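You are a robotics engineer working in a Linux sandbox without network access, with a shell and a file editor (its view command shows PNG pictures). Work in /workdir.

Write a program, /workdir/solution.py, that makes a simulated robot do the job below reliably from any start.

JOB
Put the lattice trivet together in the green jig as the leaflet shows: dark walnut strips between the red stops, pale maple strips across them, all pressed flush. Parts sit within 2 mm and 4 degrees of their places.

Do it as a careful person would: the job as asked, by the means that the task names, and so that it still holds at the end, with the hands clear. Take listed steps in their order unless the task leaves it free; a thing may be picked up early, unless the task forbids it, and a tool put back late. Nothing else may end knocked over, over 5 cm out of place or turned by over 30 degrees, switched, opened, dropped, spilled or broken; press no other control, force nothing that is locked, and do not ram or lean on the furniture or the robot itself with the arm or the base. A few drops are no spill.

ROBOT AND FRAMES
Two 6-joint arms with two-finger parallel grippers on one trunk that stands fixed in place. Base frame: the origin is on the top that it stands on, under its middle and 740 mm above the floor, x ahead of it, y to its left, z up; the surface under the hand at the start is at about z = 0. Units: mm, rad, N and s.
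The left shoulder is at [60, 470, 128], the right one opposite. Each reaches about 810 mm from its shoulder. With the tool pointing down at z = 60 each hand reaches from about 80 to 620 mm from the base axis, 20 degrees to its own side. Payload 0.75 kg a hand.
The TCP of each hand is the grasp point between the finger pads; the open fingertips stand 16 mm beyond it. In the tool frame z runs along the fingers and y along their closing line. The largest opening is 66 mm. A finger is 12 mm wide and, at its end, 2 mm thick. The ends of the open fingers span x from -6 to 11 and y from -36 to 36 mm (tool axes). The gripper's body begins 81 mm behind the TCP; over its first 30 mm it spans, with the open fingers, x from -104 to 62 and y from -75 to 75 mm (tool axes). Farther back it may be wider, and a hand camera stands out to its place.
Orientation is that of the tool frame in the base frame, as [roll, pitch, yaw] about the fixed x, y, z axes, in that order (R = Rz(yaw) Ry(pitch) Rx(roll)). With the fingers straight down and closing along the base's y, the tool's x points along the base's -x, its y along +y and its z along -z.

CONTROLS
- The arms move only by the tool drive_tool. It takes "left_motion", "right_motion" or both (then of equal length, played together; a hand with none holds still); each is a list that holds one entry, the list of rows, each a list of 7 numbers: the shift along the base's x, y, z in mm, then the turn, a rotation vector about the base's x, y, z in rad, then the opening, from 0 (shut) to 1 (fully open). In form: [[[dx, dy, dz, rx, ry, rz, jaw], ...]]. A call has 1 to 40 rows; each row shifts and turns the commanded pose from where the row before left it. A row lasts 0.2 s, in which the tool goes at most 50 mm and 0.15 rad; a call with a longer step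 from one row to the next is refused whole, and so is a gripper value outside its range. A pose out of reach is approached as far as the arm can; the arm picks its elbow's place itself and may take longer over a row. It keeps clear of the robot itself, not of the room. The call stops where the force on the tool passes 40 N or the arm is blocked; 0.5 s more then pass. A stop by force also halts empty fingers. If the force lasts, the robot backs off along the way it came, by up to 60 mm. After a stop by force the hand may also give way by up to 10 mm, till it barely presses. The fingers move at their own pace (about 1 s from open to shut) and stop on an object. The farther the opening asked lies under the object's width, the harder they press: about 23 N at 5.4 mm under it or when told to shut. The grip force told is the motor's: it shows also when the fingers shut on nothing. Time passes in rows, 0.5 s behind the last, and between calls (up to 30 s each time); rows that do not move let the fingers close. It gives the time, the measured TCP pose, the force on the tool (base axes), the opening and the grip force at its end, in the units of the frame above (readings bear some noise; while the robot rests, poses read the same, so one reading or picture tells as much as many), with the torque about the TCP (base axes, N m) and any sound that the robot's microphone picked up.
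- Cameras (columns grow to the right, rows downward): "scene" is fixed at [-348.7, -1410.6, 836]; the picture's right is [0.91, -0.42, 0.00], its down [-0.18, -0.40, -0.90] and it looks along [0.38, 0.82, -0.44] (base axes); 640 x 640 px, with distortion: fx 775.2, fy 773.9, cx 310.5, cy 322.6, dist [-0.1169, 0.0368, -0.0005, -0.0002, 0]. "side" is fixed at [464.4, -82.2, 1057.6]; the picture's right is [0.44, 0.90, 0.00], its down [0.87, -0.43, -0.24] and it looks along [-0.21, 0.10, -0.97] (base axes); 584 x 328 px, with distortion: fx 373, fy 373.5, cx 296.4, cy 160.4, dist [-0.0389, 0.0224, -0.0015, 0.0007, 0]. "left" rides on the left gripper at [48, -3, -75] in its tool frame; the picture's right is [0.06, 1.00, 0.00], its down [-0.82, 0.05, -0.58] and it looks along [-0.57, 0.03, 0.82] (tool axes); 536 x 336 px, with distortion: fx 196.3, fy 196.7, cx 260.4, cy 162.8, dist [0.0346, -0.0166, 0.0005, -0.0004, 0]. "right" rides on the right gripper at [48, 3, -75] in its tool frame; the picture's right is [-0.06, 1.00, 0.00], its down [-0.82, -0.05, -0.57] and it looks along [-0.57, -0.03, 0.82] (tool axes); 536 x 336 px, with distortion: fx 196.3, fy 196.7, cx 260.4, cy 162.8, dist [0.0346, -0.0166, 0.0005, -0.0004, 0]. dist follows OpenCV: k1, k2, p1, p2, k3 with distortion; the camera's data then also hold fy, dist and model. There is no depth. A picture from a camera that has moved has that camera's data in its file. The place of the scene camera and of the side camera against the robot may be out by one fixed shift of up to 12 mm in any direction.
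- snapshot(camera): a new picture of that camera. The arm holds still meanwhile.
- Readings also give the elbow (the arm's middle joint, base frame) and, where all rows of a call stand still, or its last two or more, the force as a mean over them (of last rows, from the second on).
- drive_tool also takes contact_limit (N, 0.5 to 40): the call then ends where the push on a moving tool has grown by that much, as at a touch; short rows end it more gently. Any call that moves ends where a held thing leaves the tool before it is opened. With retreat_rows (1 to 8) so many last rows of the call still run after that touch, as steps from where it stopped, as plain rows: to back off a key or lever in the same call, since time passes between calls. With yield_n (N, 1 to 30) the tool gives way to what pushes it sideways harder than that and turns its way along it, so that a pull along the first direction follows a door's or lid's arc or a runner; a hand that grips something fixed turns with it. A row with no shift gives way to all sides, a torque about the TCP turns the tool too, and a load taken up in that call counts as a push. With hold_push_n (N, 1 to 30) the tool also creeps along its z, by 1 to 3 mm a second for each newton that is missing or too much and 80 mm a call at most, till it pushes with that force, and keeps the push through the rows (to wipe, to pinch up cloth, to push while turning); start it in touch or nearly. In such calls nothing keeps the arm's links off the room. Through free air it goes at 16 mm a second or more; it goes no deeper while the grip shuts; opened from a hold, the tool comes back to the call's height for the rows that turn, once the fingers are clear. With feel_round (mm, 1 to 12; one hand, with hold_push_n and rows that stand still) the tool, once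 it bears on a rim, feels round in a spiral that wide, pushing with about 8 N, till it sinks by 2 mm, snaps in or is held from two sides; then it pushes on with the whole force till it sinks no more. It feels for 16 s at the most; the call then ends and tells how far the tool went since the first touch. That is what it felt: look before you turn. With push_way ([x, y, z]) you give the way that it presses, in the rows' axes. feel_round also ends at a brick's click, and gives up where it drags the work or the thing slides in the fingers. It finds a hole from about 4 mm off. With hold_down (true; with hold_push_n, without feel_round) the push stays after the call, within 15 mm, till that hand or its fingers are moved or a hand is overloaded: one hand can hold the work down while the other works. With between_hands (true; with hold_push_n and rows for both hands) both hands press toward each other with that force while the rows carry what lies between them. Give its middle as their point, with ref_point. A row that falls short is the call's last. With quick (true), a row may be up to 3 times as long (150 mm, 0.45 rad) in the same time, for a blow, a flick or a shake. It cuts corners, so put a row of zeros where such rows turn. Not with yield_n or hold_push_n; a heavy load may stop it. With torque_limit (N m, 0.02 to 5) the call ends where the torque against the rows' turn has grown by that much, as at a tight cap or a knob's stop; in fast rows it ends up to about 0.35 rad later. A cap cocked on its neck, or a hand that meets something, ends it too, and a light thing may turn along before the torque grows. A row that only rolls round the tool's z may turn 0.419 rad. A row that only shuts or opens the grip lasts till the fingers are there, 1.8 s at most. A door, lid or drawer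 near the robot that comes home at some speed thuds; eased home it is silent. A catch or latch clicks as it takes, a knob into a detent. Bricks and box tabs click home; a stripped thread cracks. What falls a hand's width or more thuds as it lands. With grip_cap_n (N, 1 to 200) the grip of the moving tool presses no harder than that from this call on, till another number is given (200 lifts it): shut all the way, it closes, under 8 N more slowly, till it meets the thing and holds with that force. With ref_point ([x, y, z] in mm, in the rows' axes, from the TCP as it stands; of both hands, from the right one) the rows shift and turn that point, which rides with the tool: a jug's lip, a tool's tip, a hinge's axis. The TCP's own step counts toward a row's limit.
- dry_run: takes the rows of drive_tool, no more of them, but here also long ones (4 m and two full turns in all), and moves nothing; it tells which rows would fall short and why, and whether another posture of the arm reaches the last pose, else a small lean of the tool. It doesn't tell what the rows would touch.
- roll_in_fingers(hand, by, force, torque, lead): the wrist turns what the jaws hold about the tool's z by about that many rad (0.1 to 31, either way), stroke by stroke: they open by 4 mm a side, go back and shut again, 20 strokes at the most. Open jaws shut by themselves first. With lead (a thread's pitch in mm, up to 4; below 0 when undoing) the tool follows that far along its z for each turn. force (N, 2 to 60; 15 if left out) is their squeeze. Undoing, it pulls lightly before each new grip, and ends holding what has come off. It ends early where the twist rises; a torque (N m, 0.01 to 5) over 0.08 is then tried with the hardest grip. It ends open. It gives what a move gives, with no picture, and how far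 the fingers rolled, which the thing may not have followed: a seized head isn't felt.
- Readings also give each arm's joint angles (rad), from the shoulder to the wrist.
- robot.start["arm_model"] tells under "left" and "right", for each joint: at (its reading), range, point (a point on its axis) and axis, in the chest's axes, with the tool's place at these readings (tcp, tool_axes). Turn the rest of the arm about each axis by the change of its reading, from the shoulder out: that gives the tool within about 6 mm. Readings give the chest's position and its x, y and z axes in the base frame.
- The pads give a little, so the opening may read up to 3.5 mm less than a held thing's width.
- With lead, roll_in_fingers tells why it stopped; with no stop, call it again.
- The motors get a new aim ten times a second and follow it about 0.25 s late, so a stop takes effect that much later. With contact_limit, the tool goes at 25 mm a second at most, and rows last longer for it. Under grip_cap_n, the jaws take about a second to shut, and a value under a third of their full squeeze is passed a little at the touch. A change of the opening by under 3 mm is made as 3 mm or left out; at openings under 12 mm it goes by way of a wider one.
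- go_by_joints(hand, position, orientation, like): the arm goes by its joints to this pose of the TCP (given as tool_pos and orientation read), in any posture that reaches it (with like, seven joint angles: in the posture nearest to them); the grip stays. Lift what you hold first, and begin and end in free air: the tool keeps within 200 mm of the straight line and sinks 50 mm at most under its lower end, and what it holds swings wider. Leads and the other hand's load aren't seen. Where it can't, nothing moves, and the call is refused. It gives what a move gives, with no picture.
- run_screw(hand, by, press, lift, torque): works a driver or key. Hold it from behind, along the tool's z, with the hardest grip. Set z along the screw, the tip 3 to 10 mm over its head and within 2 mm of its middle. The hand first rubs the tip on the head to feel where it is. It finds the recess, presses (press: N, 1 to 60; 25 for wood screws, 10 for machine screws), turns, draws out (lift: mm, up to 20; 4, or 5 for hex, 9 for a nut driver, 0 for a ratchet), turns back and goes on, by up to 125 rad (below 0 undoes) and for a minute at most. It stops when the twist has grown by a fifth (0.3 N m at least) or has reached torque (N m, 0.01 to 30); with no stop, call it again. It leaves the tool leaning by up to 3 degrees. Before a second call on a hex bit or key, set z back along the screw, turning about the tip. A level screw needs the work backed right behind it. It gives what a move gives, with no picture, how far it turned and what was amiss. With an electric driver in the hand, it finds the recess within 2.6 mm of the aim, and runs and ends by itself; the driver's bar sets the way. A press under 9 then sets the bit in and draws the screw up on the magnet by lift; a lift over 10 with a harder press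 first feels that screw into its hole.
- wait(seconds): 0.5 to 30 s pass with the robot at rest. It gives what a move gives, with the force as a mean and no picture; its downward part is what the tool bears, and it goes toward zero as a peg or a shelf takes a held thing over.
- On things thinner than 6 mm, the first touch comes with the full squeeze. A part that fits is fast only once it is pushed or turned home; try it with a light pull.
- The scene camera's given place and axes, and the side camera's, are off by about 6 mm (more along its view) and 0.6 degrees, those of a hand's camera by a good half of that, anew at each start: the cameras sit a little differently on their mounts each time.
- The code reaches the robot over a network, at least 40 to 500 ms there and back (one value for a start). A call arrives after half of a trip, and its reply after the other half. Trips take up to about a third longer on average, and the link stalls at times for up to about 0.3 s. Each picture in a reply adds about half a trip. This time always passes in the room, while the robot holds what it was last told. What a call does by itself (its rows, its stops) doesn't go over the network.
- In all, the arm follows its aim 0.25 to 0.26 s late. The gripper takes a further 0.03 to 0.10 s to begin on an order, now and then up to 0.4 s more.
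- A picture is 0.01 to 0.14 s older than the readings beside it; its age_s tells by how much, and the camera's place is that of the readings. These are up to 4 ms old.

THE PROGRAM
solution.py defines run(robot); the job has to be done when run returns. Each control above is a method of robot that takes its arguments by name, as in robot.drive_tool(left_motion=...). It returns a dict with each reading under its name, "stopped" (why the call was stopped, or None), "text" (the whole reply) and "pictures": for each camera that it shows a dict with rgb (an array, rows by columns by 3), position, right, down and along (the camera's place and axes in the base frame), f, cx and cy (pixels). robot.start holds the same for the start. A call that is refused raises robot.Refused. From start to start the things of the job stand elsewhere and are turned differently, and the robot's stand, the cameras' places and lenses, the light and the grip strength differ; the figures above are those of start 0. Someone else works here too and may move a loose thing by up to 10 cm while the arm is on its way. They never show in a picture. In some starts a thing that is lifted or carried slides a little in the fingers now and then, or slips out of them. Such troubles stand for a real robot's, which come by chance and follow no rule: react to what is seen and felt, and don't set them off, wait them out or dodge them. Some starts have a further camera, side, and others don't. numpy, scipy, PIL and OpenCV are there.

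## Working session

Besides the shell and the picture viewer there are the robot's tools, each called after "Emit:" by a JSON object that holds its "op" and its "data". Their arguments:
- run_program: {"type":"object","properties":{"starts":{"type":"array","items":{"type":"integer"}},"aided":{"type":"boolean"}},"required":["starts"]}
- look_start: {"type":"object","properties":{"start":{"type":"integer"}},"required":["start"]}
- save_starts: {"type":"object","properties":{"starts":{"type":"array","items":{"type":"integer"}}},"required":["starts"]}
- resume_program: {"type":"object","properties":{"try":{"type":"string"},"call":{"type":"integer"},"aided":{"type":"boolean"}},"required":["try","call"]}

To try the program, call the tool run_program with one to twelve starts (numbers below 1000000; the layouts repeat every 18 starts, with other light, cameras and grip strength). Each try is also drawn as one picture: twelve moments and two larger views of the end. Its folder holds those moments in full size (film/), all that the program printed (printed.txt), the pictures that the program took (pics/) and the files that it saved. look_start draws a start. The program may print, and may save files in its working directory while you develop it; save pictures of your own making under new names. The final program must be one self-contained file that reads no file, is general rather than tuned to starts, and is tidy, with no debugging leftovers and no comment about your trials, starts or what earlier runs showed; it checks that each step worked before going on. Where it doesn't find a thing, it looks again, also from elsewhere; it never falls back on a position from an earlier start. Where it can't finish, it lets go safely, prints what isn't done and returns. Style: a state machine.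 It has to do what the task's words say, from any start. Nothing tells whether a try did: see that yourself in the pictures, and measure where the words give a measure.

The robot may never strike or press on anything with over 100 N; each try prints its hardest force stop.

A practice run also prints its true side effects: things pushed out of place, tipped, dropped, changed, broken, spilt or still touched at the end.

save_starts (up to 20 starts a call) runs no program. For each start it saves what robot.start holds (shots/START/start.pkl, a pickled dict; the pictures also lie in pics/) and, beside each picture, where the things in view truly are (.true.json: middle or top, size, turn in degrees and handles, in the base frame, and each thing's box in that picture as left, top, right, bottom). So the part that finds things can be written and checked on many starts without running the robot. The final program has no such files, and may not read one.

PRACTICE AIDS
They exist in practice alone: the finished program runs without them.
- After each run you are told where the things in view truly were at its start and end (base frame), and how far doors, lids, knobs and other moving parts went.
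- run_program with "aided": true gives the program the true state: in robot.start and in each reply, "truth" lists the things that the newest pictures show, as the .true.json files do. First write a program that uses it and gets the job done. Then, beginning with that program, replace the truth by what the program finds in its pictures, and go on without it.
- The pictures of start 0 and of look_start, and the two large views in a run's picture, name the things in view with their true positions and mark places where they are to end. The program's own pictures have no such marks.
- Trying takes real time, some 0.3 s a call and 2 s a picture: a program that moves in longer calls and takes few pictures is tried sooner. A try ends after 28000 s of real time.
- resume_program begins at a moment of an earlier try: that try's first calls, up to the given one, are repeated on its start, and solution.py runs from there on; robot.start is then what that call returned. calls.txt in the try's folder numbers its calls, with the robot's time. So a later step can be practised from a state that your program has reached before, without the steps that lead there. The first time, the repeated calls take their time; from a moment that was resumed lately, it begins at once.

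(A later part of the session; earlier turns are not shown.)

```bash
cd /workdir; cat dev/p2.py
```

```text
# ---------------------------------------------------------------- edge models

BLOCK, STOP, PLATE, WALNUT, MAPLE, FINGER, TOOTH, ANY = range(8)
# For each kind of edge: the mix of red, green and blue that is larger inside than
# outside, and the least step that counts, as a share of the brightness there.
# A TOOTH of a walnut strip stands out from the notch behind it; ANY is any change of colour.
EDGE_MIX = np.array([[1, -1, 0], [1, -1, 0], [-1, 1, 0], [.6, -1.5, .4], [0, 0, 1],
                     [-.33, -.33, -.33], [.33, .33, .33], [0, 0, 0]], np.float32)
EDGE_STEP = np.array([0.05, 0.15, 0.05, 0.045, 0.025, 0.2, 0.06, 0.07])
SPACING = 2.5


@dataclass
class Shape:
    """Points on the edges of a rigid thing, and the boxes that it fills."""
    point: np.ndarray
    tangent: np.ndarray
    faces: np.ndarray
    kind: np.ndarray
    boxes: np.ndarray


def shape_of(parts):
    """Builds a Shape from convex parts, each a kind and its corners."""
    boxes = np.array([[np.min(c, axis=0), np.max(c, axis=0)] for _, c in parts], float)
    rows = []
    for kind, corners in parts:
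        hull = ConvexHull(corners)
        for i, simplex in enumerate(hull.simplices):
            for k, j in enumerate(hull.neighbors[i]):
                one, other = hull.equations[i, :3], hull.equations[j, :3]
                a, b = hull.points[np.delete(simplex, k)]
                length = np.linalg.norm(b - a)
                if j < i or one @ other > 0.999 or length < 6:
                    continue
                for s in np.linspace(2, length - 2, int(length / SPACING)):
                    rows.append(np.r_[a + (b - a) * s / length, (b - a) / length, one, other, kind])
    rows = np.array(rows)
    point, faces = rows[:, :3], rows[:, 6:12].reshape(-1, 2, 3)
    keep = np.ones(len(rows), bool)
    if len({kind for kind, _ in parts}) == 1:
        # Where two parts of one piece of wood meet, there is no edge.
        for k in (0, 1):
            probe = (point + 0.2 * faces[:, k] - 0.1 * faces[:, 1 - k])[:, None]
            square = abs(faces[:, k]).max(1) > 0.99
            keep &= ~(square & ((probe > boxes[:, 0]) & (probe < boxes[:, 1])).all(2).any(1))
    return Shape(point[keep], rows[keep, 3:6], faces[keep], rows[keep, 12].astype(int), boxes)


def box_corners(xs, ys, zs):
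    return list(itertools.product(xs, ys, zs))


def jig_shape():
    parts = [(PLATE, box_corners((-PLATE_HALF, PLATE_HALF), (-PLATE_HALF, PLATE_HALF), (-PLATE_TOP, 0)))]
    for x, y in itertools.product((np.arange(4) - 1.5) * PITCH, repeat=2):
        corners = []
        for half, zs in ((BLOCK_HALF, (0, BLOCK_TOP - CHAMFER)), (BLOCK_HALF - CHAMFER, (BLOCK_TOP,))):
            corners += box_corners((x - half, x + half), (y - half, y + half), zs)
        parts.append((BLOCK, corners))
    for row, side in itertools.product(range(-2, 3), (-1, 1)):
        y = (LONG if abs(row) < 2 else SHORT) / 2 + 0.4
        section = ((y, 0), (y, 3.2), (y + 1.4, 4.6), (y + 8.8, 4.6), (y + 8.8, 0))
        parts.append((STOP, [(row * PITCH + x, side * v, z) for x in (-6, 6) for v, z in section]))
    return shape_of(parts)


def notch_places(length):
    count = int(length / PITCH) + 1
    return (np.arange(count) - (count - 1) / 2) * PITCH


def strip_shape(wood, length):
    """Walnut strips have their notches up, maple strips down."""
    up = 1 if wood == WALNUT else -1
    sides, half = (-WIDTH / 2, WIDTH / 2), HEIGHT / 2
    parts = [(wood, box_corners((-length / 2, length / 2), sides, (-up * half, 0)))]
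    notches = notch_places(length)
    for a, b in zip(np.r_[-length / 2, notches + NOTCH / 2], np.r_[notches - NOTCH / 2, length / 2]):
        top = (a + CHAMFER * (a > -length / 2), b - CHAMFER * (b < length / 2))
        parts.append((wood, box_corners((a, b), sides, (0, up * (half - CHAMFER)))
                      + box_corners(top, sides, (up * half,))))
    return shape_of(parts)


JIG = jig_shape()
STOPS = slice(-10, None)
STRIPS = {(wood, length): strip_shape(wood, length)
          for wood in (WALNUT, MAPLE) for length in (LONG, SHORT)}

# One finger's outline as the hand camera sees it, y counted from its pad outward.
FINGER_FAR = np.array([[-1.9, 0.1, 16.6], [-16.4, 4.1, -23.4]])
FINGER_END = np.array([[-1.9, 0.1, 16.6], [7.5, 0.1, 16.6]])
FINGER_NEAR = np.array([[7.9, 2.0, 16.6], [14.2, 14.3, -13.4]])
FINGER_COVER = np.array([[-30.0, 7.0, -58.0], [-1.9, 0.1, 16.6], [7.9, 0.1, 16.6], [7.9, 2.0, 16.6],
                         [19.2, 23.5, -36.0], [20.0, 110.0, -36.0], [-30.0, 110.0, -58.0]])


@dataclass(eq=False)
class Body:
    """A shape at a pose.  With a covariance, a fit may move it.

    A tracked body is known closely enough for any edge of the picture to count as its own.
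    """
    shape: Shape
    pose: np.ndarray
    cov: np.ndarray = None
    tracked: bool = False
    shown: int = 0
    support: float = 0.0
    ends: tuple = (False, False)


class Strip(Body):
    """A strip of the kit at a pose."""

    def __init__(self, wood, length, pose, cov=None, tracked=False):
        super().__init__(STRIPS[wood, length], pose, cov, tracked)
        self.wood, self.length, self.likeness = wood, length, 0.0

    @property
    def kind(self):
        return self.wood, self.length

    @property
    def roll(self):
        """By how many quarter turns about its length it is from standing as it is built in."""
        return round(np.arctan2(self.pose[2, 1], self.pose[2, 2]) / QUARTER)

    def bed(self):
        """A frame in its middle with x along it and y level; a slight slope counts as none."""
        slope = np.arcsin(self.pose[2, 0])
        tilt = rotation((0, -slope * (abs(slope) > 2 * DEG), 0))
        return level(*self.pose[:3, 3], heading(self.pose)) @ frame(axes=tilt)

    def at(self, pose, cov=None, tracked=False):
        return Strip(self.wood, self.length, pose, cov, tracked)

    def facing(self, direction):
        """The strip's pose, turned end for end if its x points against a direction."""
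        return self.pose if self.pose[:3, 0] @ direction > 0 else self.pose @ HALF_TURN

    def line(self):
        return apply(self.pose, np.linspace((-self.length / 2, 0, 0), (self.length / 2, 0, 0), 15))

    def section(self):
        """Its width and height as it lies."""
        return (HEIGHT, WIDTH) if self.roll % 2 else (WIDTH, HEIGHT)

    def distance(self, points):
        """How far points lie from the strip's middle line, seen from above."""
        local = apply(inverse(level(*self.pose[:3, 3], heading(self.pose))), points)
        return np.hypot(np.maximum(abs(local[..., 0]) - self.length / 2, 0), local[..., 1])

    def miss(self, goal):
        """Where its two ends lie from those of a goal pose: along, across and up."""
        ends = np.array([[-self.length / 2, 0, 0], [self.length / 2, 0, 0]])
        return apply(inverse(goal) @ self.facing(goal[:3, 0]), ends) - ends

    def is_borne_out(self):
        """Whether the last fit found the strip's edges, colour and notches where they should be."""
        enough = (0.85 if self.wood == MAPLE else 0.72) - 0.1 * bool(self.roll)
        return self.support > enough and self.shown > 40 and self.likeness > 0.3

    def is_clear(self):
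        return self.is_borne_out() and all(self.ends)


# ---------------------------------------------------------------- pictures

class Picture:
    """A hand camera's picture and its lens."""

    def __init__(self, data):
        self.rgb = cv2.GaussianBlur(data["rgb"].astype(np.float32), (0, 0), 0.6)
        self.focal = np.array([data["f"], data.get("fy", data["f"])])
        self.middle = np.array([data["cx"], data["cy"]])
        self.dist = np.array(data.get("dist", np.zeros(5)), float)
        axes = np.array([data["right"], data["down"], data["along"]]).T
        self.read_pose = frame(data["position"], Rotation.from_matrix(axes).as_matrix())
        self.free = np.ones(self.rgb.shape[:2], np.uint8)

    def project(self, camera, points):
        local = (points - camera[:3, 3]) @ camera[:3, :3]
        depth = np.maximum(local[..., 2], 0.3 * np.linalg.norm(local, axis=-1))
        x, y = local[..., 0] / depth, local[..., 1] / depth
        r = np.minimum(x * x + y * y, 3.0)
        k1, k2, p1, p2, k3 = self.dist
        scale = 1 + r * (k1 + r * (k2 + r * k3))
        return np.stack([x * scale + 2 * p1 * x * y + p2 * (r + 2 * x * x),
                         y * scale + 2 * p2 * x * y + p1 * (r + 2 * y * y)], -1) * self.focal + self.middle

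    def colours(self, pixels):
        return cv2.remap(self.rgb, pixels.astype(np.float32), None, cv2.INTER_LINEAR,
                         borderMode=cv2.BORDER_REPLICATE)

    def is_free(self, pixels):
        """Whether pixels lie in the picture and clear of the fingers."""
        x, y = np.moveaxis(np.rint(pixels).astype(int), -1, 0)
        rows, columns = self.free.shape
        inside = (x > 1) & (x < columns - 2) & (y > 1) & (y < rows - 2)
        return inside & (self.free[y * inside, x * inside] > 0)

    def hide_fingers(self, mount, opening):
        self.free[:] = 1
        for side in (-1, 1):
            corners = (FINGER_COVER + (0, opening / 2, 0)) * (1, side, 1)
            outline = np.concatenate([np.linspace(a, b, 12) for a, b in zip(corners, np.roll(corners, -1, 0))])
            cv2.fillPoly(self.free, [np.rint(self.project(mount, outline)).astype(np.int32)], 0)
        self.free = cv2.erode(self.free, np.ones((7, 7), np.uint8))

    def normals(self, camera, points, tangents, outward):
        """Pixels of edge points, the edges' outward normals there and pixels per mm along them."""
        pixels = self.project(camera, points)
        along = (self.project(camera, points + 0.1 * tangents) - pixels) / 0.1
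        scale = np.linalg.norm(along, axis=1) + 1e-9
        normals = along[:, ::-1] * (-1, 1) / scale[:, None]
        side = ((self.project(camera, points + 0.1 * outward) - pixels) * normals).sum(1)
        return pixels, normals * np.where(side < 0, -1, 1)[:, None], scale

    def steps(self, pixels, normals, kinds, reach):
        """Offsets along the normals, and each edge's step there in units of the least that counts."""
        offsets = np.arange(-reach - 1, reach + 1.01, 0.25)
        probes = pixels[:, None] + offsets[:, None] * normals[:, None]
        colours, free = self.colours(probes), self.is_free(probes)
        change, mean = colours[:, :-8] - colours[:, 8:], (colours[:, :-8] + colours[:, 8:]) / 2 + 1
        steps = (change * EDGE_MIX[kinds][:, None]).sum(2)
        # A change of hue weighs more than one of brightness, which a shadow makes too.
        hue = change - mean * (change.sum(2) / mean.sum(2))[..., None]
        steps = np.where((kinds == ANY)[:, None], np.hypot(change.mean(2), 2 * np.linalg.norm(hue, axis=2)), steps)
        least = EDGE_STEP[kinds] * colours.mean((1, 2)) + np.where(kinds == ANY, 4, 1)
        return offsets[4:-4], steps * free[:, :-8] * free[:, 8:] / least[:, None]

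    def find_edges(self, pixels, normals, kinds, reach):
        """Searches along each normal; gives the edge's pixel and whether there is one."""
        offsets, steps = self.steps(pixels, normals, kinds, reach)
        best = (steps * np.exp(-0.5 * (offsets / reach) ** 2)).argmax(1)
        peak = steps[np.arange(len(best)), best]
        share = np.maximum(steps - 0.6 * peak[:, None], 0) * (abs(offsets - offsets[best, None]) <= 2)
        shift = (share * offsets).sum(1) / (share.sum(1) + 1e-9)
        return pixels + shift[:, None] * normals, (peak > 1) & (abs(offsets[best]) < reach)

    def slopes(self, camera, points, normals):
        """How far a point's image moves along its normal for each mm that the point moves."""
        pixels = self.project(camera, points)
        return np.stack([((self.project(camera, points + 0.01 * axis) - pixels) * normals).sum(1) / 0.01
                         for axis in np.eye(3)], 1)

    def plan_view(self, camera, ground):
        """Colours at a grid of world points, and where the picture shows them well."""
        pixels = self.project(camera, ground)
        rays = ground - camera[:3, 3]
        rays /= np.linalg.norm(rays, axis=-1, keepdims=True)
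        return self.colours(pixels) + 1, self.is_free(pixels) & (rays[..., 2] < -0.3) & (rays @ camera[:3, 2] > 0.5)


def crosses_boxes(eye, points, body, margin, beyond, parts=slice(None)):
    """Whether the rays from the eye to the points (or on, beyond them) pass through parts of a body."""
    back = inverse(body.pose)
    start = apply(back, eye)
    rays = (apply(back, points) - start)[:, None] + 1e-9
    one = (body.shape.boxes[parts, 0] - margin - start) / rays
    other = (body.shape.boxes[parts, 1] + margin - start) / rays
    enter, leave = np.minimum(one, other).max(2), np.maximum(one, other).min(2)
    return ((enter < leave) & (leave > 0) & (beyond | (enter < 1))).any(1)


def visible_edges(picture, camera, body, others):
    """A body's edge points that the picture should show, with pixels, normals, kinds and weights."""
    shape, eye = body.shape, camera[:3, 3]
    facing = np.einsum("ij,ikj->ik", apply(inverse(body.pose), eye) - shape.point, shape.faces)
    use = facing[:, 0] * facing[:, 1] < 0
    outward = shape.faces.sum(1)
    if shape.kind[0] == MAPLE and not body.tracked:
        # Maple hardly stands out from the bench, but its lit top does from all around it.
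        upward = shape.faces @ body.pose[2, :3] > 0.8
        use = (upward & (facing > 0)).any(1)
        outward = (shape.faces * ~upward[..., None]).sum(1)
    index = np.flatnonzero(use)
    points = apply(body.pose, shape.point[index])
    rays = points - eye
    use = picture.is_free(picture.project(camera, points))
    use &= rays @ camera[:3, 2] > 0.5 * np.linalg.norm(rays, axis=1)
    index, points = index[use], points[use]
    use = ~crosses_boxes(eye, points, body, -0.8, False)
    kinds = np.where(body.tracked, ANY, shape.kind[index])
    if shape.kind[0] == WALNUT or body.tracked:
        # An edge with more of the same strip behind it shows only at the teeth of a walnut strip.
        backed, rays = crosses_boxes(eye, points, body, -0.8, True), points - eye
        kinds[backed & (np.hypot(*rays[:, :2].T) > -rays[:, 2])] = TOOTH
        use &= ~backed | (body.tracked and shape.kind[0] == WALNUT) & (abs(shape.tangent[index, 1]) > 0.9)
    for other in others:
        alike = shape.kind[0] == other.shape.kind[0] and (body.tracked or shape.kind[0] == WALNUT)
        if other is not body:
            use &= ~crosses_boxes(eye, points, other, 1.0, shape is JIG or alike)
        if body.tracked and other.shape is JIG:
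            use &= ~crosses_boxes(eye, points, other, 2.5, True, STOPS)
    index, points = index[use], points[use]
    axes = body.pose[:3, :3].T
    pixels, normals, scale = picture.normals(camera, points, shape.tangent[index] @ axes, outward[index] @ axes)
    return index, pixels, normals, kinds[use], np.minimum(1, scale * SPACING / 4)
< truncated lines 304-334 >
...cted, loose)] + [-swell])
            for body, index, target, normals, kinds, weight, found in edges:
                points = apply(body.pose, body.shape.point[index])
                miss = ((target - picture.project(eye.pose, points)) * normals).sum(1) - swell[kinds]
                slopes = picture.slopes(eye.pose, points, normals)
                rows = np.zeros((len(index), size))
                rows[np.arange(len(index)), 6 * len(loose) + kinds] = 1
                for sign, b in ((-1, eye), (1, body)):
                    if id(b) in column:
                        rows[:, column[id(b)]:column[id(b)] + 6] = sign * np.c_[
                            slopes, np.cross(points - b.pose[:3, 3], slopes)]
                noise = reach / 5
                trust = found * weight / (noise ** 2 + miss ** 2)
                information += rows.T @ (rows * trust[:, None])
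                pull += rows.T @ (trust * miss)
            change = np.linalg.solve(information, pull)
            for i, b in enumerate(loose):
                b.pose = moved(b.pose, change[6 * i:6 * i + 6])
            swell += change[6 * len(loose):]
    cov = np.linalg.inv(information)
    for i, b in enumerate(loose):
        b.cov = cov[6 * i:6 * i + 6, 6 * i:6 * i + 6]
    for body, index, target, normals, kinds, weight, found in edges:
        miss = ((target - picture.project(eye.pose, apply(body.pose, body.shape.point[index]))) * normals).sum(1)
        good = found & (abs(miss - swell[kinds]) < 1.3)
        body.support = float(weight @ good / weight.sum())
        if body.shape is not JIG and good.any():
            body.ends = ends_shown(picture, body, index[good], target[good], normals[good])
    return eye.pose, eye.cov


def ends_shown(picture, strip, index, pixels, normals):
    """For each end of a strip: whether its edge was found, with another colour beyond it."""
    shape, kind = strip.shape, strip.wood
    probes = pixels[:, None] + np.array([-2.0, 3.0, 6.0])[:, None] * normals[:, None]
    colours = picture.colours(probes)
    tone = colours @ EDGE_MIX[kind]
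    plain = np.median(tone[:, 0]) - tone[:, 1:].max(1) > EDGE_STEP[kind] * colours.mean()
    across = abs(shape.tangent[index, 1 + strip.roll % 2]) > 0.9
    plain = (plain | strip.tracked) & picture.is_free(probes[:, 1]) & across
    x = shape.point[index, 0] / shape.boxes[0, 1, 0]
    return tuple(bool((plain & (side * x > 0.999)).sum() >= 2) for side in (-1, 1))


# ---------------------------------------------------------------- finding things

def find_mount(picture, nominal, opening):
    """Where the camera truly sits on the tool, from the fingertips in its picture; or None."""
    points, tangents, outward = [], [], []
    for side in (-1, 1):
        for (a, b), count in ((FINGER_FAR, 14), (FINGER_END, 8), (FINGER_NEAR, 14)):
            for share in np.linspace(0.15, 0.85, count):
                point = a + (b - a) * share
                points.append((point + (0, opening / 2, 0)) * (1, side, 1))
                tangents.append((b - a) * (1, side, 1) / np.linalg.norm(b - a))
                outward.append((point - (3, 4, 4)) * (1, side, 1))
    points, tangents, outward = np.array(points), np.array(tangents), np.array(outward)
    kinds = np.full(len(points), FINGER)
    _, normals, _ = picture.normals(nominal, points, tangents, outward)
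    shifts = np.array(list(itertools.product(np.arange(-11, 11.1, 1.0), np.arange(-11, 11.1, 1.0),
                                             np.arange(-14, 14.1, 2.0))))
    pixels = picture.project(nominal, points - shifts[:, None])
    inner, outer = (picture.colours(pixels + s * normals).mean(2) + 5 for s in (-2.0, 2.0))
    mount = frame(nominal[:3, 3] + shifts[np.minimum(np.log(outer / inner), 0.7).sum(1).argmax()], nominal[:3, :3])
    prior = np.linalg.inv(spread(nominal, 5, 0.3))
    for reach in (4, 3, 2.5, 2.5):
        pixels, normals, _ = picture.normals(mount, points, tangents, outward)
        target, found = picture.find_edges(pixels, normals, kinds, reach)
        miss = ((target - pixels) * normals).sum(1)
        slopes = picture.slopes(mount, points, normals)
        rows = -np.c_[slopes, np.cross(points - mount[:3, 3], slopes)]
        trust = found / ((reach / 4) ** 2 + miss ** 2)
        mount = moved(mount, np.linalg.solve(prior + rows.T @ (rows * trust[:, None]),
                                             prior @ gap(nominal, mount) + rows.T @ (trust * miss)))
    return mount if np.mean(found & (abs(miss) < 0.8)) > 0.7 else None


def ground_grid(middle, half, step, z):
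    ticks = np.arange(-half, half + 0.1, step)
    x, y = np.meshgrid(middle[0] + ticks, middle[1] + ticks)
    return np.stack([x, y, np.full_like(x, z)], -1)


def greenness(colours):
    red, green, blue = np.moveaxis(colours, -1, 0)
    return ((2 * green - red - blue) > 0.055 * colours.sum(-1)) & (green > 0.97 * red)


def find_jig(picture, camera):
    """The jig's pose as seen from a roughly known camera pose, or None."""
    step = 3.0
    ground = ground_grid(camera[:2, 3] + 150 * camera[:2, 2], 600, step, PLATE_TOP)
    colours, valid = picture.plan_view(camera, ground)
    green = (np.where(greenness(colours), 1, -1) * valid).astype(np.float32)
    around = ground_grid((0, 0), 195, step, 0)
    guesses = []
    for yaw in np.arange(-45, 45, 3) * DEG:
        local = abs(apply(level(0, 0, 0, -yaw), around)[..., :2])
        block = (abs(local % PITCH - PITCH / 2) < BLOCK_HALF).all(-1) & (local < 2 * PITCH).all(-1)
        out = local.max(-1) - PLATE_HALF
        pattern = np.select([block, out < 0, out < 18], [-2, 1, -0.5]).astype(np.float32)
        score = cv2.filter2D(green, -1, pattern, borderType=cv2.BORDER_CONSTANT)
        guesses.append((score.max(), *ground.reshape(-1, 3)[score.argmax()], yaw))
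    _, x, y, z, yaw = max(guesses)
    best, most = None, 0
    for quarter, dx, dy in [(q, *d) for d in ((0, 0), (7, 0), (-7, 0), (0, 7), (0, -7)) for q in (0, 1)]:
        pose = level(x + dx, y + dy, z, yaw + quarter * np.pi / 2)
        jig = Body(JIG, pose, spread(pose, 12, 4))
        fit(picture, camera, None, [jig], (10, 8, 5, 3, 2.5))
        if jig.support > most and jig.shown > 250:
            best, most = jig, jig.support
        if quarter and most > 0.85:
            break
    return best.pose if most > 0.7 else None


def bar_guesses(picture, camera, wood, z):
    """Places where the plan view shows a bar of this wood's colour: (length, pose), best first."""
    step, middle = 2.0, camera[:2, 3] + 200 * camera[:2, 2]
    ground = ground_grid(middle, 280, step, z + (HEIGHT / 2 if wood == MAPLE else 3))
    colours, valid = picture.plan_view(camera, ground)
    if wood == MAPLE:
        tone, flank, enough = np.log(colours[..., 2]), 6, 0.12
    else:
        dark = -np.log(colours[..., 1])
        tone, flank, enough = dark - 0.6 * (colours[..., 0] < 1.12 * colours[..., 1]), 8, 0.4
    tone = np.where(valid, tone, np.nan).astype(np.float32)
    size = tone.shape[0]
    centre = (size - 1) / 2
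    guesses = []
    for yaw in np.arange(-90, 90, 3.0):
        turned = cv2.warpAffine(tone, cv2.getRotationMatrix2D((centre, centre), yaw, 1), (size, size),
                                borderValue=np.nan)
        core = np.minimum(np.roll(turned, 1, 0), np.roll(turned, -1, 0))
        ridge = core - np.maximum(np.roll(turned, flank, 0), np.roll(turned, -flank, 0))
        vote = np.nan_to_num(np.clip(ridge / enough, 0, 1) - 0.4).astype(np.float32)
        for length in (LONG, SHORT):
            inner, outer = (cv2.boxFilter(vote, -1, (int(n / step) | 1, 1), normalize=False,
                                          borderType=cv2.BORDER_CONSTANT) for n in (length, length + 40))
            score = 2 * inner - outer
            peaks = (score == cv2.dilate(score, np.ones((9, 41), np.uint8))) & (inner > 12)
            for row, col in zip(*np.nonzero(peaks)):
                pose = level(*middle, z, yaw * DEG) @ frame(((col - centre) * step, (row - centre) * step, 0))
                guesses.append((score[row, col], length, pose))
    return [guess[1:] for guess in sorted(guesses, key=lambda guess: -guess[0])]


def likeness(picture, camera, strip, others):
    """From 0 to 1: how well the two halves of a strip's upper face show its wood and its notches."""
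    wide, high = strip.section()
    bed = rolled(strip.pose, -strip.roll * QUARTER)
    in_notch, beside = [-5, -2.5, 0, 2.5, 5], [-16, -13, -11, 11, 13, 16]
    notch, y, offset = np.meshgrid(notch_places(strip.length), (-0.27 * wide, 0.27 * wide), in_notch + beside,
                                   indexing="ij")
    points = apply(bed, np.c_[(notch + offset).ravel(), y.ravel(), np.full(y.size, high / 2)])
    pixels = picture.project(camera, points)
    seen = picture.is_free(pixels)
    for other in others:
        seen &= ~crosses_boxes(camera[:3, 3], points, other, 0, False)
    colours = picture.colours(pixels[None]).reshape(*y.shape, 3)[seen.reshape(y.shape).all((1, 2))] + 1
    if not len(colours):
        return 0.0
    notches, wood = np.split(colours, [len(in_notch)], axis=2)
    red, green, _ = np.median(wood, axis=(0, 1, 2))
    pale = green > 0.85 * np.percentile(picture.rgb[picture.free > 0, 1], 80)
    if pale != (strip.wood == MAPLE) or (red > 1.14 * green if pale else red < 1.1 * green):
        return 0.0
    change = np.log(notches / np.median(wood, axis=2, keepdims=True))
    contrast = np.median(np.hypot(change.mean(3), 2 * change.std(3)).max(2), axis=0)
    _, across, up = (1 if strip.wood == WALNUT else -1) * strip.pose[:3, 2] @ bed[:3, :3]
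    expected = up + across * np.array([-1, 1]) > 0.5
    return float(1 - abs(contrast / max(contrast.max(), 0.3) - expected).max())


def at_rest(strip, others):
    """A strip's bed, let down from above till it lies on the bench or on other things."""
    ground, slopes = level(*strip.pose[:2, 3], 0, heading(strip.pose)), np.linspace(-0.3, 0.3, 61)
    x, z = np.linspace(-0.49, 0.49, 28) * strip.length, np.arange(1.5, 48, 3)
    points = apply(ground, list(itertools.product(x, (-4, 4), z)))
    covered = np.any([crosses_boxes(apply(ground, (0, 0, 1e5)), points, other, 0, False) for other in others], axis=0)
    heights = 3 * covered.reshape(len(x), 2, -1).sum(2).max(1)
    middles = (heights - slopes[:, None] * x).max(1)
    best = (middles + abs(slopes)).argmin()
    return ground @ frame((0, 0, middles[best] + HEIGHT / 2), rotation((0, -np.arctan(slopes[best]), 0)))


def refit(picture, camera, strip, others):
    """Fits a loose strip to a picture, from the best of a few starts along its length."""
    near = picture.focal[0] / np.linalg.norm(strip.pose[:3, 3] - camera[:3, 3])
    doubt = np.sqrt(strip.pose[:3, 0] @ strip.cov[:3, :3] @ strip.pose[:3, 0])
    trials = []
    for shift in (0, -doubt, doubt, -2 * doubt, 2 * doubt):
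        trial = strip.at(strip.pose @ frame((shift, 0, 0)), strip.cov)
        fit(picture, camera, None, [trial], (3 + 4 * near, 3 + 2 * near, 3, 2.5), others)
        trial.likeness = likeness(picture, camera, trial, others)
        trials.append(trial)
        if trial.support < 0.4 or trial.is_clear():
            break
    return max(trials, key=lambda trial: trial.is_borne_out() + trial.support + 0.2 * sum(trial.ends))


def track(picture, camera, strip, others):
    """Fits a strip that may have shifted a little: tries many poses by its covariance, refines the best."""
    strip = strip.at(strip.pose, strip.cov, True)
    root, draws = np.linalg.cholesky(strip.cov), np.random.default_rng(0).standard_normal((12000, 6))
    expected = strip.pose
    for scale in (1.0, 0.3):
        index, pixels, normals, kinds, weight = visible_edges(picture, camera, strip, others)
        if len(index) < 10:
            return strip
        offsets, steps = picture.steps(pixels, normals, kinds, 30)
        merit = cv2.GaussianBlur((steps / (2 + abs(steps))).astype(np.float32), (9, 1), 2)
        # The few edges that run across the strip are all that tell its place along it.
        weight = weight * np.where(abs(strip.shape.tangent[index, 1]) > 0.9, 4, 1)
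        points = apply(strip.pose, strip.shape.point[index])
        slopes = picture.slopes(camera, points, normals)
        changes = scale * np.r_[draws, draws[:4000] / 4] @ root.T
        shifts = changes @ np.c_[slopes, np.cross(points - strip.pose[:3, 3], slopes)].T
        columns = np.clip(np.rint((shifts - offsets[0]) * 4), 0, len(offsets) - 1).astype(int)
        unlikely = np.linalg.norm(np.linalg.solve(root, (changes + gap(strip.pose, expected)).T), axis=0)
        score = merit[np.arange(len(index)), columns] @ weight - 1.5 * unlikely
        strip.pose = moved(strip.pose, changes[score.argmax()])
    fit(picture, camera, None, [strip], (2.5, 2.5, 2), others)
    return strip


def examine(picture, camera, strip, others):
    """Fits a strip that may have fallen, on each of its four sides; gives the best fit."""
    trials = []
    for quarter in range(4):
        guess = strip.at(rolled(strip.pose, quarter * QUARTER), spread(strip.pose, (6, 5, 3.5), (4, 2.5, 3)))
        trials.append(refit(picture, camera, guess, others))
        if trials[-1].support < 0.3 or trials[-1].is_clear() and trials[-1].likeness > 0.7:
            break
    return max(trials, key=lambda trial: trial.is_clear() + trial.support + trial.likeness)


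def coincides(camera, strip, others):
    """Whether a strip would show where a known strip of its wood does."""
    alike = [other for other in others if isinstance(other, Strip) and other.wood == strip.wood]
    hits = [crosses_boxes(camera[:3, 3], strip.line(), other, 2, True) for other in alike]
    return any(hit.mean() > 0.3 for hit in hits) or np.mean(np.any(hits, axis=0)) > 0.7


def find_strips(picture, camera, wood, others, fallen):
    """The further strips of one wood that a picture shows from end to end.

    They stand on the bench or, if they may have fallen, lie on any side and on any of the others.
    """
    found = []
    for z in HEIGHT / 2 + np.array([0, 15, 30] if fallen else [0]):
        tried, failures = [], 0
        for length, pose in bar_guesses(picture, camera, wood, z):
            guess, known = Strip(wood, length, pose), [*others, *found]
            if any(other.length == length and other.distance(guess.line()).max() < 14 for other in tried):
                continue
            tried.append(guess)
            if coincides(camera, guess, known) or abs((bed := at_rest(guess, known))[2, 3] - z) > 9:
                continue
            if fallen:
                strip = examine(picture, camera, guess.at(bed), known)
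            else:
                strip = refit(picture, camera, guess.at(pose, spread(pose, (6, 5, 2.5), (0.5, 0.8, 3))), known)
            if strip.is_clear() and abs(strip.miss(at_rest(strip, known))[:, 2]).max() < 11:
                found.append(strip)
            elif (failures := failures + 1) > 7:
                break
    return found
```

```bash
cd /workdir; sed -n 300,337p dev/p2.py; cat dev/p3.py dev/p4.py
```

```text
    index, points = index[use], points[use]
    axes = body.pose[:3, :3].T
    pixels, normals, scale = picture.normals(camera, points, shape.tangent[index] @ axes, outward[index] @ axes)
    return index, pixels, normals, kinds[use], np.minimum(1, scale * SPACING / 4)


def fit(picture, camera, camera_cov, bodies, reaches, blockers=()):
    """Moves the camera and the loose bodies till the bodies' edges lie on the picture's.

    The edges are searched within each of the reaches (pixels) in turn.  Each body gets its
    pose, covariance and the share of its edges that the picture bears out.  Returns the
    camera's pose and covariance.
    """
    eye = Body(None, camera, camera_cov)
    loose = [b for b in [eye, *bodies] if b.cov is not None]
    column = {id(b): 6 * i for i, b in enumerate(loose)}
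    expected = [b.pose for b in loose]
    size = 6 * len(loose) + len(EDGE_STEP)
    prior = np.eye(size) / 0.3 ** 2
    for i, b in enumerate(loose):
        prior[6 * i:6 * i + 6, 6 * i:6 * i + 6] = np.linalg.inv(b.cov)
    # Blur and glare make each kind of thing look a little larger or smaller than it is.
    swell = np.zeros(len(EDGE_STEP))
    information = prior
    for reach in reaches:
        edges = []
        for body in bodies:
            index, pixels, normals, kinds, weight = visible_edges(picture, eye.pose, body, [*bodies, *blockers])
            body.shown, body.support, body.ends = len(index), 0.0, (False, False)
            if len(index):
                target, found = picture.find_edges(pixels, normals, kinds, reach)
                edges.append((body, index, target, normals, kinds, weight, found))
        for _ in range(3):
            information = prior.copy()
            pull = prior @ np.concatenate([gap(e, b.pose) for e, b in zip(expected, loose)] + [-swell])
            for body, index, target, normals, kinds, weight, found in edges:
                points = apply(body.pose, body.shape.point[index])
                miss = ((target - picture.project(eye.pose, points)) * normals).sum(1) - swell[kinds]


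# ---------------------------------------------------------------- arms

JOINTS = [0, 1, 3, 4, 5, 6]
STIFFNESS = np.array([60.0, 310.0, 300.0, 60.0, 60.0, 30.0]) * 1000
ROW_SHIFT, ROW_TURN = 48.0, 0.14
REACH = 585.0
# How much each joint's sag and dead band may change over a move of one radian,
# and how far the tool strays from its aim in any one call.
LAG_DRIFT = np.array([1, 12, 12, 3, 4, 1, 4, 4, 3, 1.5, 1.5, 2]) * 1e-3
SCATTER = np.array([0.7, 0.7, 0.9, 2e-3, 2e-3, 2.5e-3])


class Stopped(Exception):
    """A move could not be made to its end."""


class Blocked(Stopped):
    """A move through what should be free air has ended on something."""


def fingers_at(pose, lean=0.0):
    """The tool with its fingertips at a pose: pointing down, looking along x, its wrist drawn back by lean."""
    return pose @ frame(axes=rotation((0, -lean, 0)) @ np.diag([-1.0, 1.0, -1.0])) @ frame(-TIP)


def drawn_back(tool, distance, sideways=0.0):
    """A pose of the tool, moved back along its fingers and toward its camera's side."""
    return tool @ frame((sideways, 0, -distance))


class Arm:
    """One arm: its kinematics, what its readings lack, and moves that allow for friction.

    A joint comes to rest short of its command by a sag and by a dead band against the
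    way it went.  Both are learnt from each free move and added to the next.
    """

    def __init__(self, robot, hand):
        self.robot, self.hand = robot, hand
        model, chest = robot.start["arm_model"][hand], np.array(robot.start["chest position"])
        self.points = np.array(model["point"])[JOINTS] + chest
        self.axes = np.array(model["axis"])[JOINTS]
        self.axes /= np.linalg.norm(self.axes, axis=1)[:, None]
        self.home = np.array(model["at"])[JOINTS]
        self.home_pose = frame(model["tcp"] + chest, Rotation.from_matrix(np.array(model["tool_axes"]).T).as_matrix())
        self.shoulder = self.points[1]
        self.side = np.sign(self.shoulder[1])
        self.offsets, self.error = np.zeros(6), np.zeros(6)
        self.sag, self.band = np.array([[0, -14, -10, 0, 0, 0], [5, 9, 6, 2, 2, 4]]) * 1e-3
        self.lag_cov = np.diag((LAG_DRIFT / 2) ** 2)
        self.take(robot.start)
        self.command, self.opening = self.angles, FULL_OPENING
        self.read_mount = inverse(self.read_pose) @ Picture(robot.start["pictures"][hand]).read_pose
        self.mount = None

    def take(self, reply):
        self.angles = np.array(reply[self.hand + "_joint angles"])[JOINTS]
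        self.width = reply[self.hand + "_width"]
        self.force = np.array(reply[self.hand + "_ft_force"])
        self.refine(frame(reply[self.hand + "_tool_pos"],
                          Rotation.from_euler("xyz", reply[self.hand + "_orientation"]).as_matrix()))

    def refine(self, read_pose):
        """Makes the joint angles agree with a reading of the tool's pose, which is finer than theirs."""
        self.read_pose = read_pose
        pose, slopes = self.forward(self.angles)
        self.angles = self.angles + np.linalg.solve(slopes, gap(read_pose, pose))

    def picture(self):
        """A new picture of the hand camera.  Its place tells how far the arm has crept."""
        picture = Picture(self.robot.snapshot(camera=self.hand)["pictures"][self.hand])
        self.refine(picture.read_pose @ inverse(self.read_mount))
        if self.mount is not None:
            picture.hide_fingers(self.mount, self.width)
        return picture

    def forward(self, angles):
        """The tool's pose at these joint angles, and how each joint changes it."""
        chain, points, axes = np.eye(4), [], []
        for point, axis, angle in zip(self.points, self.axes, angles - self.home):
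            points.append(apply(chain, point))
            axes.append(chain[:3, :3] @ axis)
            turn = rotation(axis * angle)
            chain = chain @ frame(point - turn @ point, turn)
        pose = chain @ self.home_pose
        return pose, np.hstack([np.cross(axes, pose[:3, 3] - points), axes]).T

    def solve(self, pose, angles):
        """The joint readings, near the given ones, at which the tool truly has this pose."""
        goal, angles = moved(pose, -self.error), angles + self.offsets
        for _ in range(40):
            there, slopes = self.forward(angles)
            step = np.linalg.solve(slopes, gap(goal, there))
            angles = angles + step / max(1, abs(step).max() / 0.3)
            if abs(step).max() < 1e-4:
                return angles - self.offsets
        raise Stopped("the pose is out of reach")

    @property
    def pose(self):
        return moved(self.forward(self.angles + self.offsets)[0], self.error)

    def wrist(self, pose):
        """Where the wrist lies from the shoulder at this pose of the tool."""
        return pose[:3, 3] - 200 * pose[:3, 2] - self.shoulder

    def stretch(self, pose):
        return np.linalg.norm(self.wrist(pose))

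    def bearing(self, point):
        return np.arctan2(point[1] - self.shoulder[1], point[0] - self.shoulder[0])

    def twist(self, pose):
        """The camera's heading, counted from straight away from the shoulder."""
        return wrap(heading(pose @ HALF_TURN) - self.bearing(pose[:3, 3]))

    def within_reach(self, pose):
        """The pose, shifted toward or away from the shoulder as far as need be."""
        wrist = self.wrist(pose)
        out = np.linalg.norm(wrist[:2])
        wanted = np.clip(out, 240, np.sqrt((REACH - 20) ** 2 - wrist[2] ** 2))
        return frame(np.r_[wrist[:2] * (wanted / out - 1), 0]) @ pose

    def line(self, start, goal, speed, about=np.eye(4)):
        """Poses from start to goal that ease in and out.  The frame about, on the tool, goes straight."""
        turn = self.twist(goal) + self.bearing(goal[:3, 3]) - self.twist(start) - self.bearing(start[:3, 3])
        turn = np.array([0, 0, 0, 0, 0, turn])
        rest = gap(moved(goal @ about, -turn), start @ about)
        count = int(max(np.linalg.norm(rest[:3]), 260 * np.linalg.norm((rest + turn)[3:])) * 1.5 / speed) + 2
        shares = (1 - np.cos(np.linspace(0, np.pi, count + 1)[1:])) / 2
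        return [moved(moved(start @ about, rest * share), turn * share) @ inverse(about) for share in shares]

    def route(self, goals, speed=35.0, about=np.eye(4)):
        starts = [self.pose, *goals]
        return [pose for start, goal in zip(starts, goals) for pose in self.line(start, goal, speed, about)]

    def rows(self, commands):
        poses = [self.forward(command)[0] for command in (self.command, *commands)]
        return [gap(pose, last) for last, pose in zip(poses, poses[1:])]

    def path(self, poses):
        """The joint angles at each of a row of poses."""
        return list(itertools.accumulate(poses, lambda last, pose: self.solve(pose, last), initial=self.angles))[1:]

    def can_follow(self, poses):
        """Asks the robot whether the tool can pass through these poses."""
        try:
            commands = self.path(poses)
        except Stopped:
            return False
        chosen = np.unique(np.linspace(0, len(poses) - 1, 36).round().astype(int))
        rows = [[*map(float, row), self.opening / FULL_OPENING] for row in self.rows([commands[i] for i in chosen])]
        text = self.robot.dry_run(**{self.hand + "_motion": [rows]})["text"]
        if "fall short" in text: print("   dry:", text[:200])  #DBG
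        return "fall short" not in text

    def send(self, commands):
        """Plays joint commands as rows of the tool."""
        rows = []
        for step in self.rows(commands):
            parts = int(max(np.linalg.norm(step[:3]) / ROW_SHIFT, np.linalg.norm(step[3:]) / ROW_TURN)) + 1
            rows += [[*map(float, step / parts), self.opening / FULL_OPENING]] * parts
        for first in range(0, len(rows), 40):
            reply = self.robot.drive_tool(**{self.hand + "_motion": [rows[first:first + 40]]})
            self.take(reply)
            if reply["stopped"]:
                self.command = self.angles
                raise Stopped(reply["stopped"])
        self.command = commands[-1]

    def follow(self, path, free=True):
        """Takes the joints along a path, one step a row; free tells that it should end without touching."""
        angles, way, commands = self.angles, np.zeros(6), []
        for goal in path:
            going = abs(goal - angles) > 1.2e-3
            way, angles = np.where(going, np.sign(goal - angles), way), np.where(going, goal, angles)
            commands.append(np.where(way, goal, angles) + self.sag + way * self.band)
        self.lag_cov += np.diag((LAG_DRIFT * (0.03 + np.linalg.norm(angles - self.angles))) ** 2)
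        self.send(commands)
        miss = self.forward(self.angles)[0][:3, 3] - self.forward(path[-1])[0][:3, 3]
        if np.linalg.norm(miss) > 40:
            self.command = self.angles
            raise Stopped("the arm fell short of its aim")
        if free and miss[2] > 4 and self.force[2] > 10:
            raise Blocked("something is in the way")
        if free and way.any():
            self.learn(way)

    def learn(self, way):
        """Updates sag and dead band from where the joints that moved have come to rest."""
        used = np.flatnonzero(way)
        rows = np.hstack([np.eye(6), np.diag(way)])[used]
        noise = (np.linalg.inv(self.forward(self.angles)[1]) * SCATTER)[used]
        gain = self.lag_cov @ rows.T @ np.linalg.inv(rows @ self.lag_cov @ rows.T + noise @ noise.T)
        change = gain @ (self.command - self.angles - self.sag - way * self.band)[used]
        self.sag, self.band = self.sag + change[:6], np.maximum(self.band + change[6:], 0)
        self.lag_cov -= gain @ rows @ self.lag_cov

    def go(self, *goals, speed=35.0, free=True, about=np.eye(4)):
        self.follow(self.path(self.route(goals, speed, about)), free)

    def approach(self, pose):
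        """Comes down to a pose with a run-up of every joint, so that friction acts alike each time."""
        goal = self.solve(pose, self.angles)
        down = goal - self.solve(raised(pose, 8), goal)
        run_up = np.where(down < -5e-4, -1, 1) * np.maximum(abs(down), 8e-3)
        self.follow([(self.angles + goal - run_up) / 2] + [goal - run_up * share for share in (1, 1, 0.7, 0.35, 0.1, 0)])

    def jump(self, pose):
        """Goes by the joints, which also makes the robot's commanded pose known."""
        command = self.solve(pose, self.angles) + self.sag
        goal = self.forward(command)[0]
        self.take(self.robot.go_by_joints(hand=self.hand, position=goal[:3, 3].tolist(),
                                          orientation=Rotation.from_matrix(goal[:3, :3]).as_euler("xyz").tolist(),
                                          like=np.insert(command, 2, 0).tolist()))
        self.command = command

    def set_opening(self, opening):
        if opening != self.opening:
            self.opening = opening
            self.send([self.command])

    def push(self, *forces):
        """Presses straight down from where the tool stands, with one force (N) a row."""
        yielding = -self.forward(self.angles)[1][2] / STIFFNESS
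        friction = self.band * np.clip(yielding / 2e-4, -1, 1)
        self.send([self.angles + self.sag + force * yielding + (force > 0) * friction for force in forces])


# ---------------------------------------------------------------- the bench

WOOD_NAMES = {WALNUT: "walnut", MAPLE: "maple"}


@dataclass(frozen=True)
class Slot:
    """The place of one strip in the jig."""
    wood: int
    row: int

    @property
    def length(self):
        return LONG if abs(self.row) < 2 else SHORT

    @property
    def kind(self):
        return self.wood, self.length

    def strip(self, jig):
        offset = self.row * PITCH
        x, y, yaw = (offset, 0, np.pi / 2) if self.wood == WALNUT else (0, offset, 0)
        return Strip(self.wood, self.length, jig @ level(x, y, HEIGHT / 2, yaw), tracked=True)

    def __str__(self):
        return f"{'long' if self.length == LONG else 'short'} {WOOD_NAMES[self.wood]} strip in row {self.row:+d}"


# The leaflet's steps, in its order.
STEPS = [[Slot(wood, row) for row in rows] for wood in (WALNUT, MAPLE) for rows in ((0, -1, 1), (-2, 2))]
KIT = {step[0].kind: len(step) for step in STEPS}

# Points on one finger in the tool frame, y counted from its pad outward, and on the gripper's rail.
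FINGER_POINTS = np.array([[-2, 0, 16.5], [8, 0, 16.5], [-2, 2, 16.5], [8, 2, 16.5], [-5, 1, 7], [-5, 5, 7], [10, 5, 7],
                          [3, 10, -2], [3, 15, -13], [3, 24, -36]])
RAIL_POINTS = np.array(box_corners((-30, 0, 30), (-75, 75), (-81,)))


class Bench:
    """What is known of the jig and the strips, and the looks that tell it."""

    def __init__(self, arms):
        self.arms = arms
        self.jig = None
        self.sightings = []
        self.loose = []
        self.filled = []
        self.barred = []        # places where putting a strip down has failed

    def calibrate(self, arm, tool):
        """Adds a sighting of the tool in the jig's frame; refits all joint offsets and the jig's place."""
        for other, _, earlier in self.sightings:
            if other is arm and np.linalg.norm(gap(tool, earlier) * (1, 1, 1, 200, 200, 200)) < 60:
                return
        self.sightings.append((arm, arm.angles, tool))
        prior = np.diag(np.r_[np.tile([1, 1.5, 1.5, 3, 3, 3], 2) * DEG, 1e3, 1e3, 10] ** -2.0)
        weight = np.array([1.2, 1.2, 1.2, 0.25 * DEG, 0.25 * DEG, 0.25 * DEG]) ** -2
        for _ in range(4):
            information = prior.copy()
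            pull = -prior @ np.concatenate([a.offsets for a in self.arms] + [np.zeros(3)])
            for seen_by, angles, seen in self.sightings:
                pose, slopes = seen_by.forward(angles + seen_by.offsets)
                x, y, _ = pose[:3, 3] - self.jig[:3, 3]
                rows = np.zeros((6, 15))
                first = 6 * self.arms.index(seen_by)
                rows[:, first:first + 6] = slopes
                rows[[0, 1, 0, 1, 5], [12, 13, 14, 14, 14]] = -1, -1, y, -x, -1
                information += rows.T @ (rows * weight[:, None])
                pull += rows.T @ (weight * gap(self.jig @ seen, pose))
            change = np.linalg.solve(information, pull)
            for i, each in enumerate(self.arms):
                each.offsets = each.offsets + change[6 * i:6 * i + 6]
            self.jig = moved(self.jig, np.r_[change[12:14], 0, 0, 0, change[14]])

    def sight_jig(self, arm, picture):
        """Searches a whole picture for the jig and calibrates by it; tells whether it was there."""
        if arm.mount is None:
            arm.mount = find_mount(picture, arm.read_mount, arm.width)
            if arm.mount is None:
                return False
            picture.hide_fingers(arm.mount, arm.width)
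        seen = find_jig(picture, arm.pose @ arm.mount)
        if seen is not None:
            seen = seen if seen[0, 0] > 0 else seen @ HALF_TURN
            if self.jig is None:
                self.jig = level(*seen[:2, 3], PLATE_TOP, heading(seen))
            self.calibrate(arm, inverse(seen) @ arm.pose)
        return seen is not None

    def fixed(self):
        return [Body(JIG, self.jig)] + [slot.strip(self.jig) for slot in self.filled]

    def look(self, arm, held=None):
        """Takes a picture and, where it shows enough of the jig, corrects the arm's pose by it.

        A held strip is given at its pose in the tool frame.  Returns the picture and the camera's pose.
        """
        picture = arm.picture()
        arm.error = np.zeros(6)
        bodies, tool = self.fixed(), arm.pose
        blockers = self.loose + ([held.at(tool @ held.pose)] if held else [])
        camera, cov = fit(picture, tool @ arm.mount, spread(tool, 2.5, 0.7), bodies, (7, 5, 3, 2.5), blockers)
        if bodies[0].support > 0.7 and bodies[0].shown > 45:
            arm.error = gap(camera @ inverse(arm.mount), tool)
        DEBUG.look(self, arm, picture, camera, bodies, blockers)  #DBG
        return picture, arm.pose @ arm.mount

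    def measure(self, picture, camera, slot):
        """The strip in a slot as a picture shows it, or None if it isn't to be seen there."""
        wanted = slot.strip(self.jig)
        others = [body for body in self.fixed() if not np.allclose(body.pose, wanted.pose) or body.shape is JIG]
        for shift, turn in (((0.3, 0.8, 2), (1, 1.5, 0.5)), ((4, 3, 3), (3, 2, 2))):
            strip = track(picture, camera, wanted.at(wanted.pose, spread(wanted.pose, shift, turn)), others)
            DEBUG.show(picture, camera, [strip], f"slot{slot.wood}{slot.row:+d}")  #DBG
            if strip.support > 0.72 and strip.shown > 25 and likeness(picture, camera, strip, others) > 0.3:
                return strip
        return None

    def open_slots(self):
        """The empty slots of the first step that isn't finished."""
        empty = ([slot for slot in step if slot not in self.filled] for step in STEPS)
        return next((slots for slots in empty if slots), [])

    def missing(self):
        """The kinds of which not every strip is accounted for."""
        return [kind for kind in KIT if sum(each.kind == kind for each in self.loose + self.filled) < KIT[kind]]

    def is_on_jig(self, strip):
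        return abs(apply(inverse(self.jig), strip.line())[:, :2]).max(1).min() < PLATE_HALF

    def is_contradicted(self, picture, camera, strip):
        """Whether a picture shows that a loose strip doesn't lie as it is thought to."""
        others = [body for body in self.fixed() + self.loose if body is not strip]
        _, shown = picture.plan_view(camera, strip.line()[None])
        if shown.mean() < 0.7:
            return False
        fitted = refit(picture, camera, strip.at(strip.pose, spread(strip.bed(), 5, (2, 1.5, 2))), others)
        return fitted.shown > 60 and (fitted.support < 0.45 or shown.all() and not fitted.is_borne_out())

    def is_on_leaflet(self, camera, strip):
        """Whether what was taken for a strip is a part of the leaflet."""
        (x, y, _), (eye_x, eye_y, _) = apply(inverse(self.jig), [strip.pose[:3, 3], camera[:3, 3]])
        return x > PLATE_HALF and abs(np.interp(PLATE_HALF, (eye_x, x), (eye_y, y))) < 230

    def spot(self, picture, camera, fallen):
        """Brings the list of loose strips up to date by a picture; looks for fallen ones too, if asked."""
        self.loose = [strip for strip in self.loose if not self.is_contradicted(picture, camera, strip)]
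        before = list(self.loose)  #DBG
        for slot in self.open_slots() if fallen else ():
            strip = self.measure(picture, camera, slot) if slot.kind in self.missing() else None
            if strip and not coincides(camera, strip, self.loose):
                self.loose.append(strip.at(strip.pose))
        for wood in {wood for wood, _ in self.missing()}:
            strips = find_strips(picture, camera, wood, self.fixed() + self.loose, fallen)
            self.loose += [strip for strip in strips if not self.is_on_leaflet(camera, strip)]
        DEBUG.show(picture, camera, [s for s in self.loose if s not in before], "spot")  #DBG

    def clashes(self, tool, opening, strip):
        """How many points of the gripper come down on something other than this strip."""
        fingers = [(FINGER_POINTS + (0, width / 2, 0)) * (1, side, 1)
                   for side in (-1, 1) for width in (WIDTH + 2, opening)]
        points, above = apply(tool, np.concatenate([*fingers, RAIL_POINTS])), tool[:3, 3] + (0, 0, 1e5)
        others = [body for body in self.fixed() + self.loose if body is not strip]
        return (sum(crosses_boxes(above, points, body, 1.0, False).sum() for body in others)
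                + (apply(tool, RAIL_POINTS)[:, 2] < 7).sum())
```

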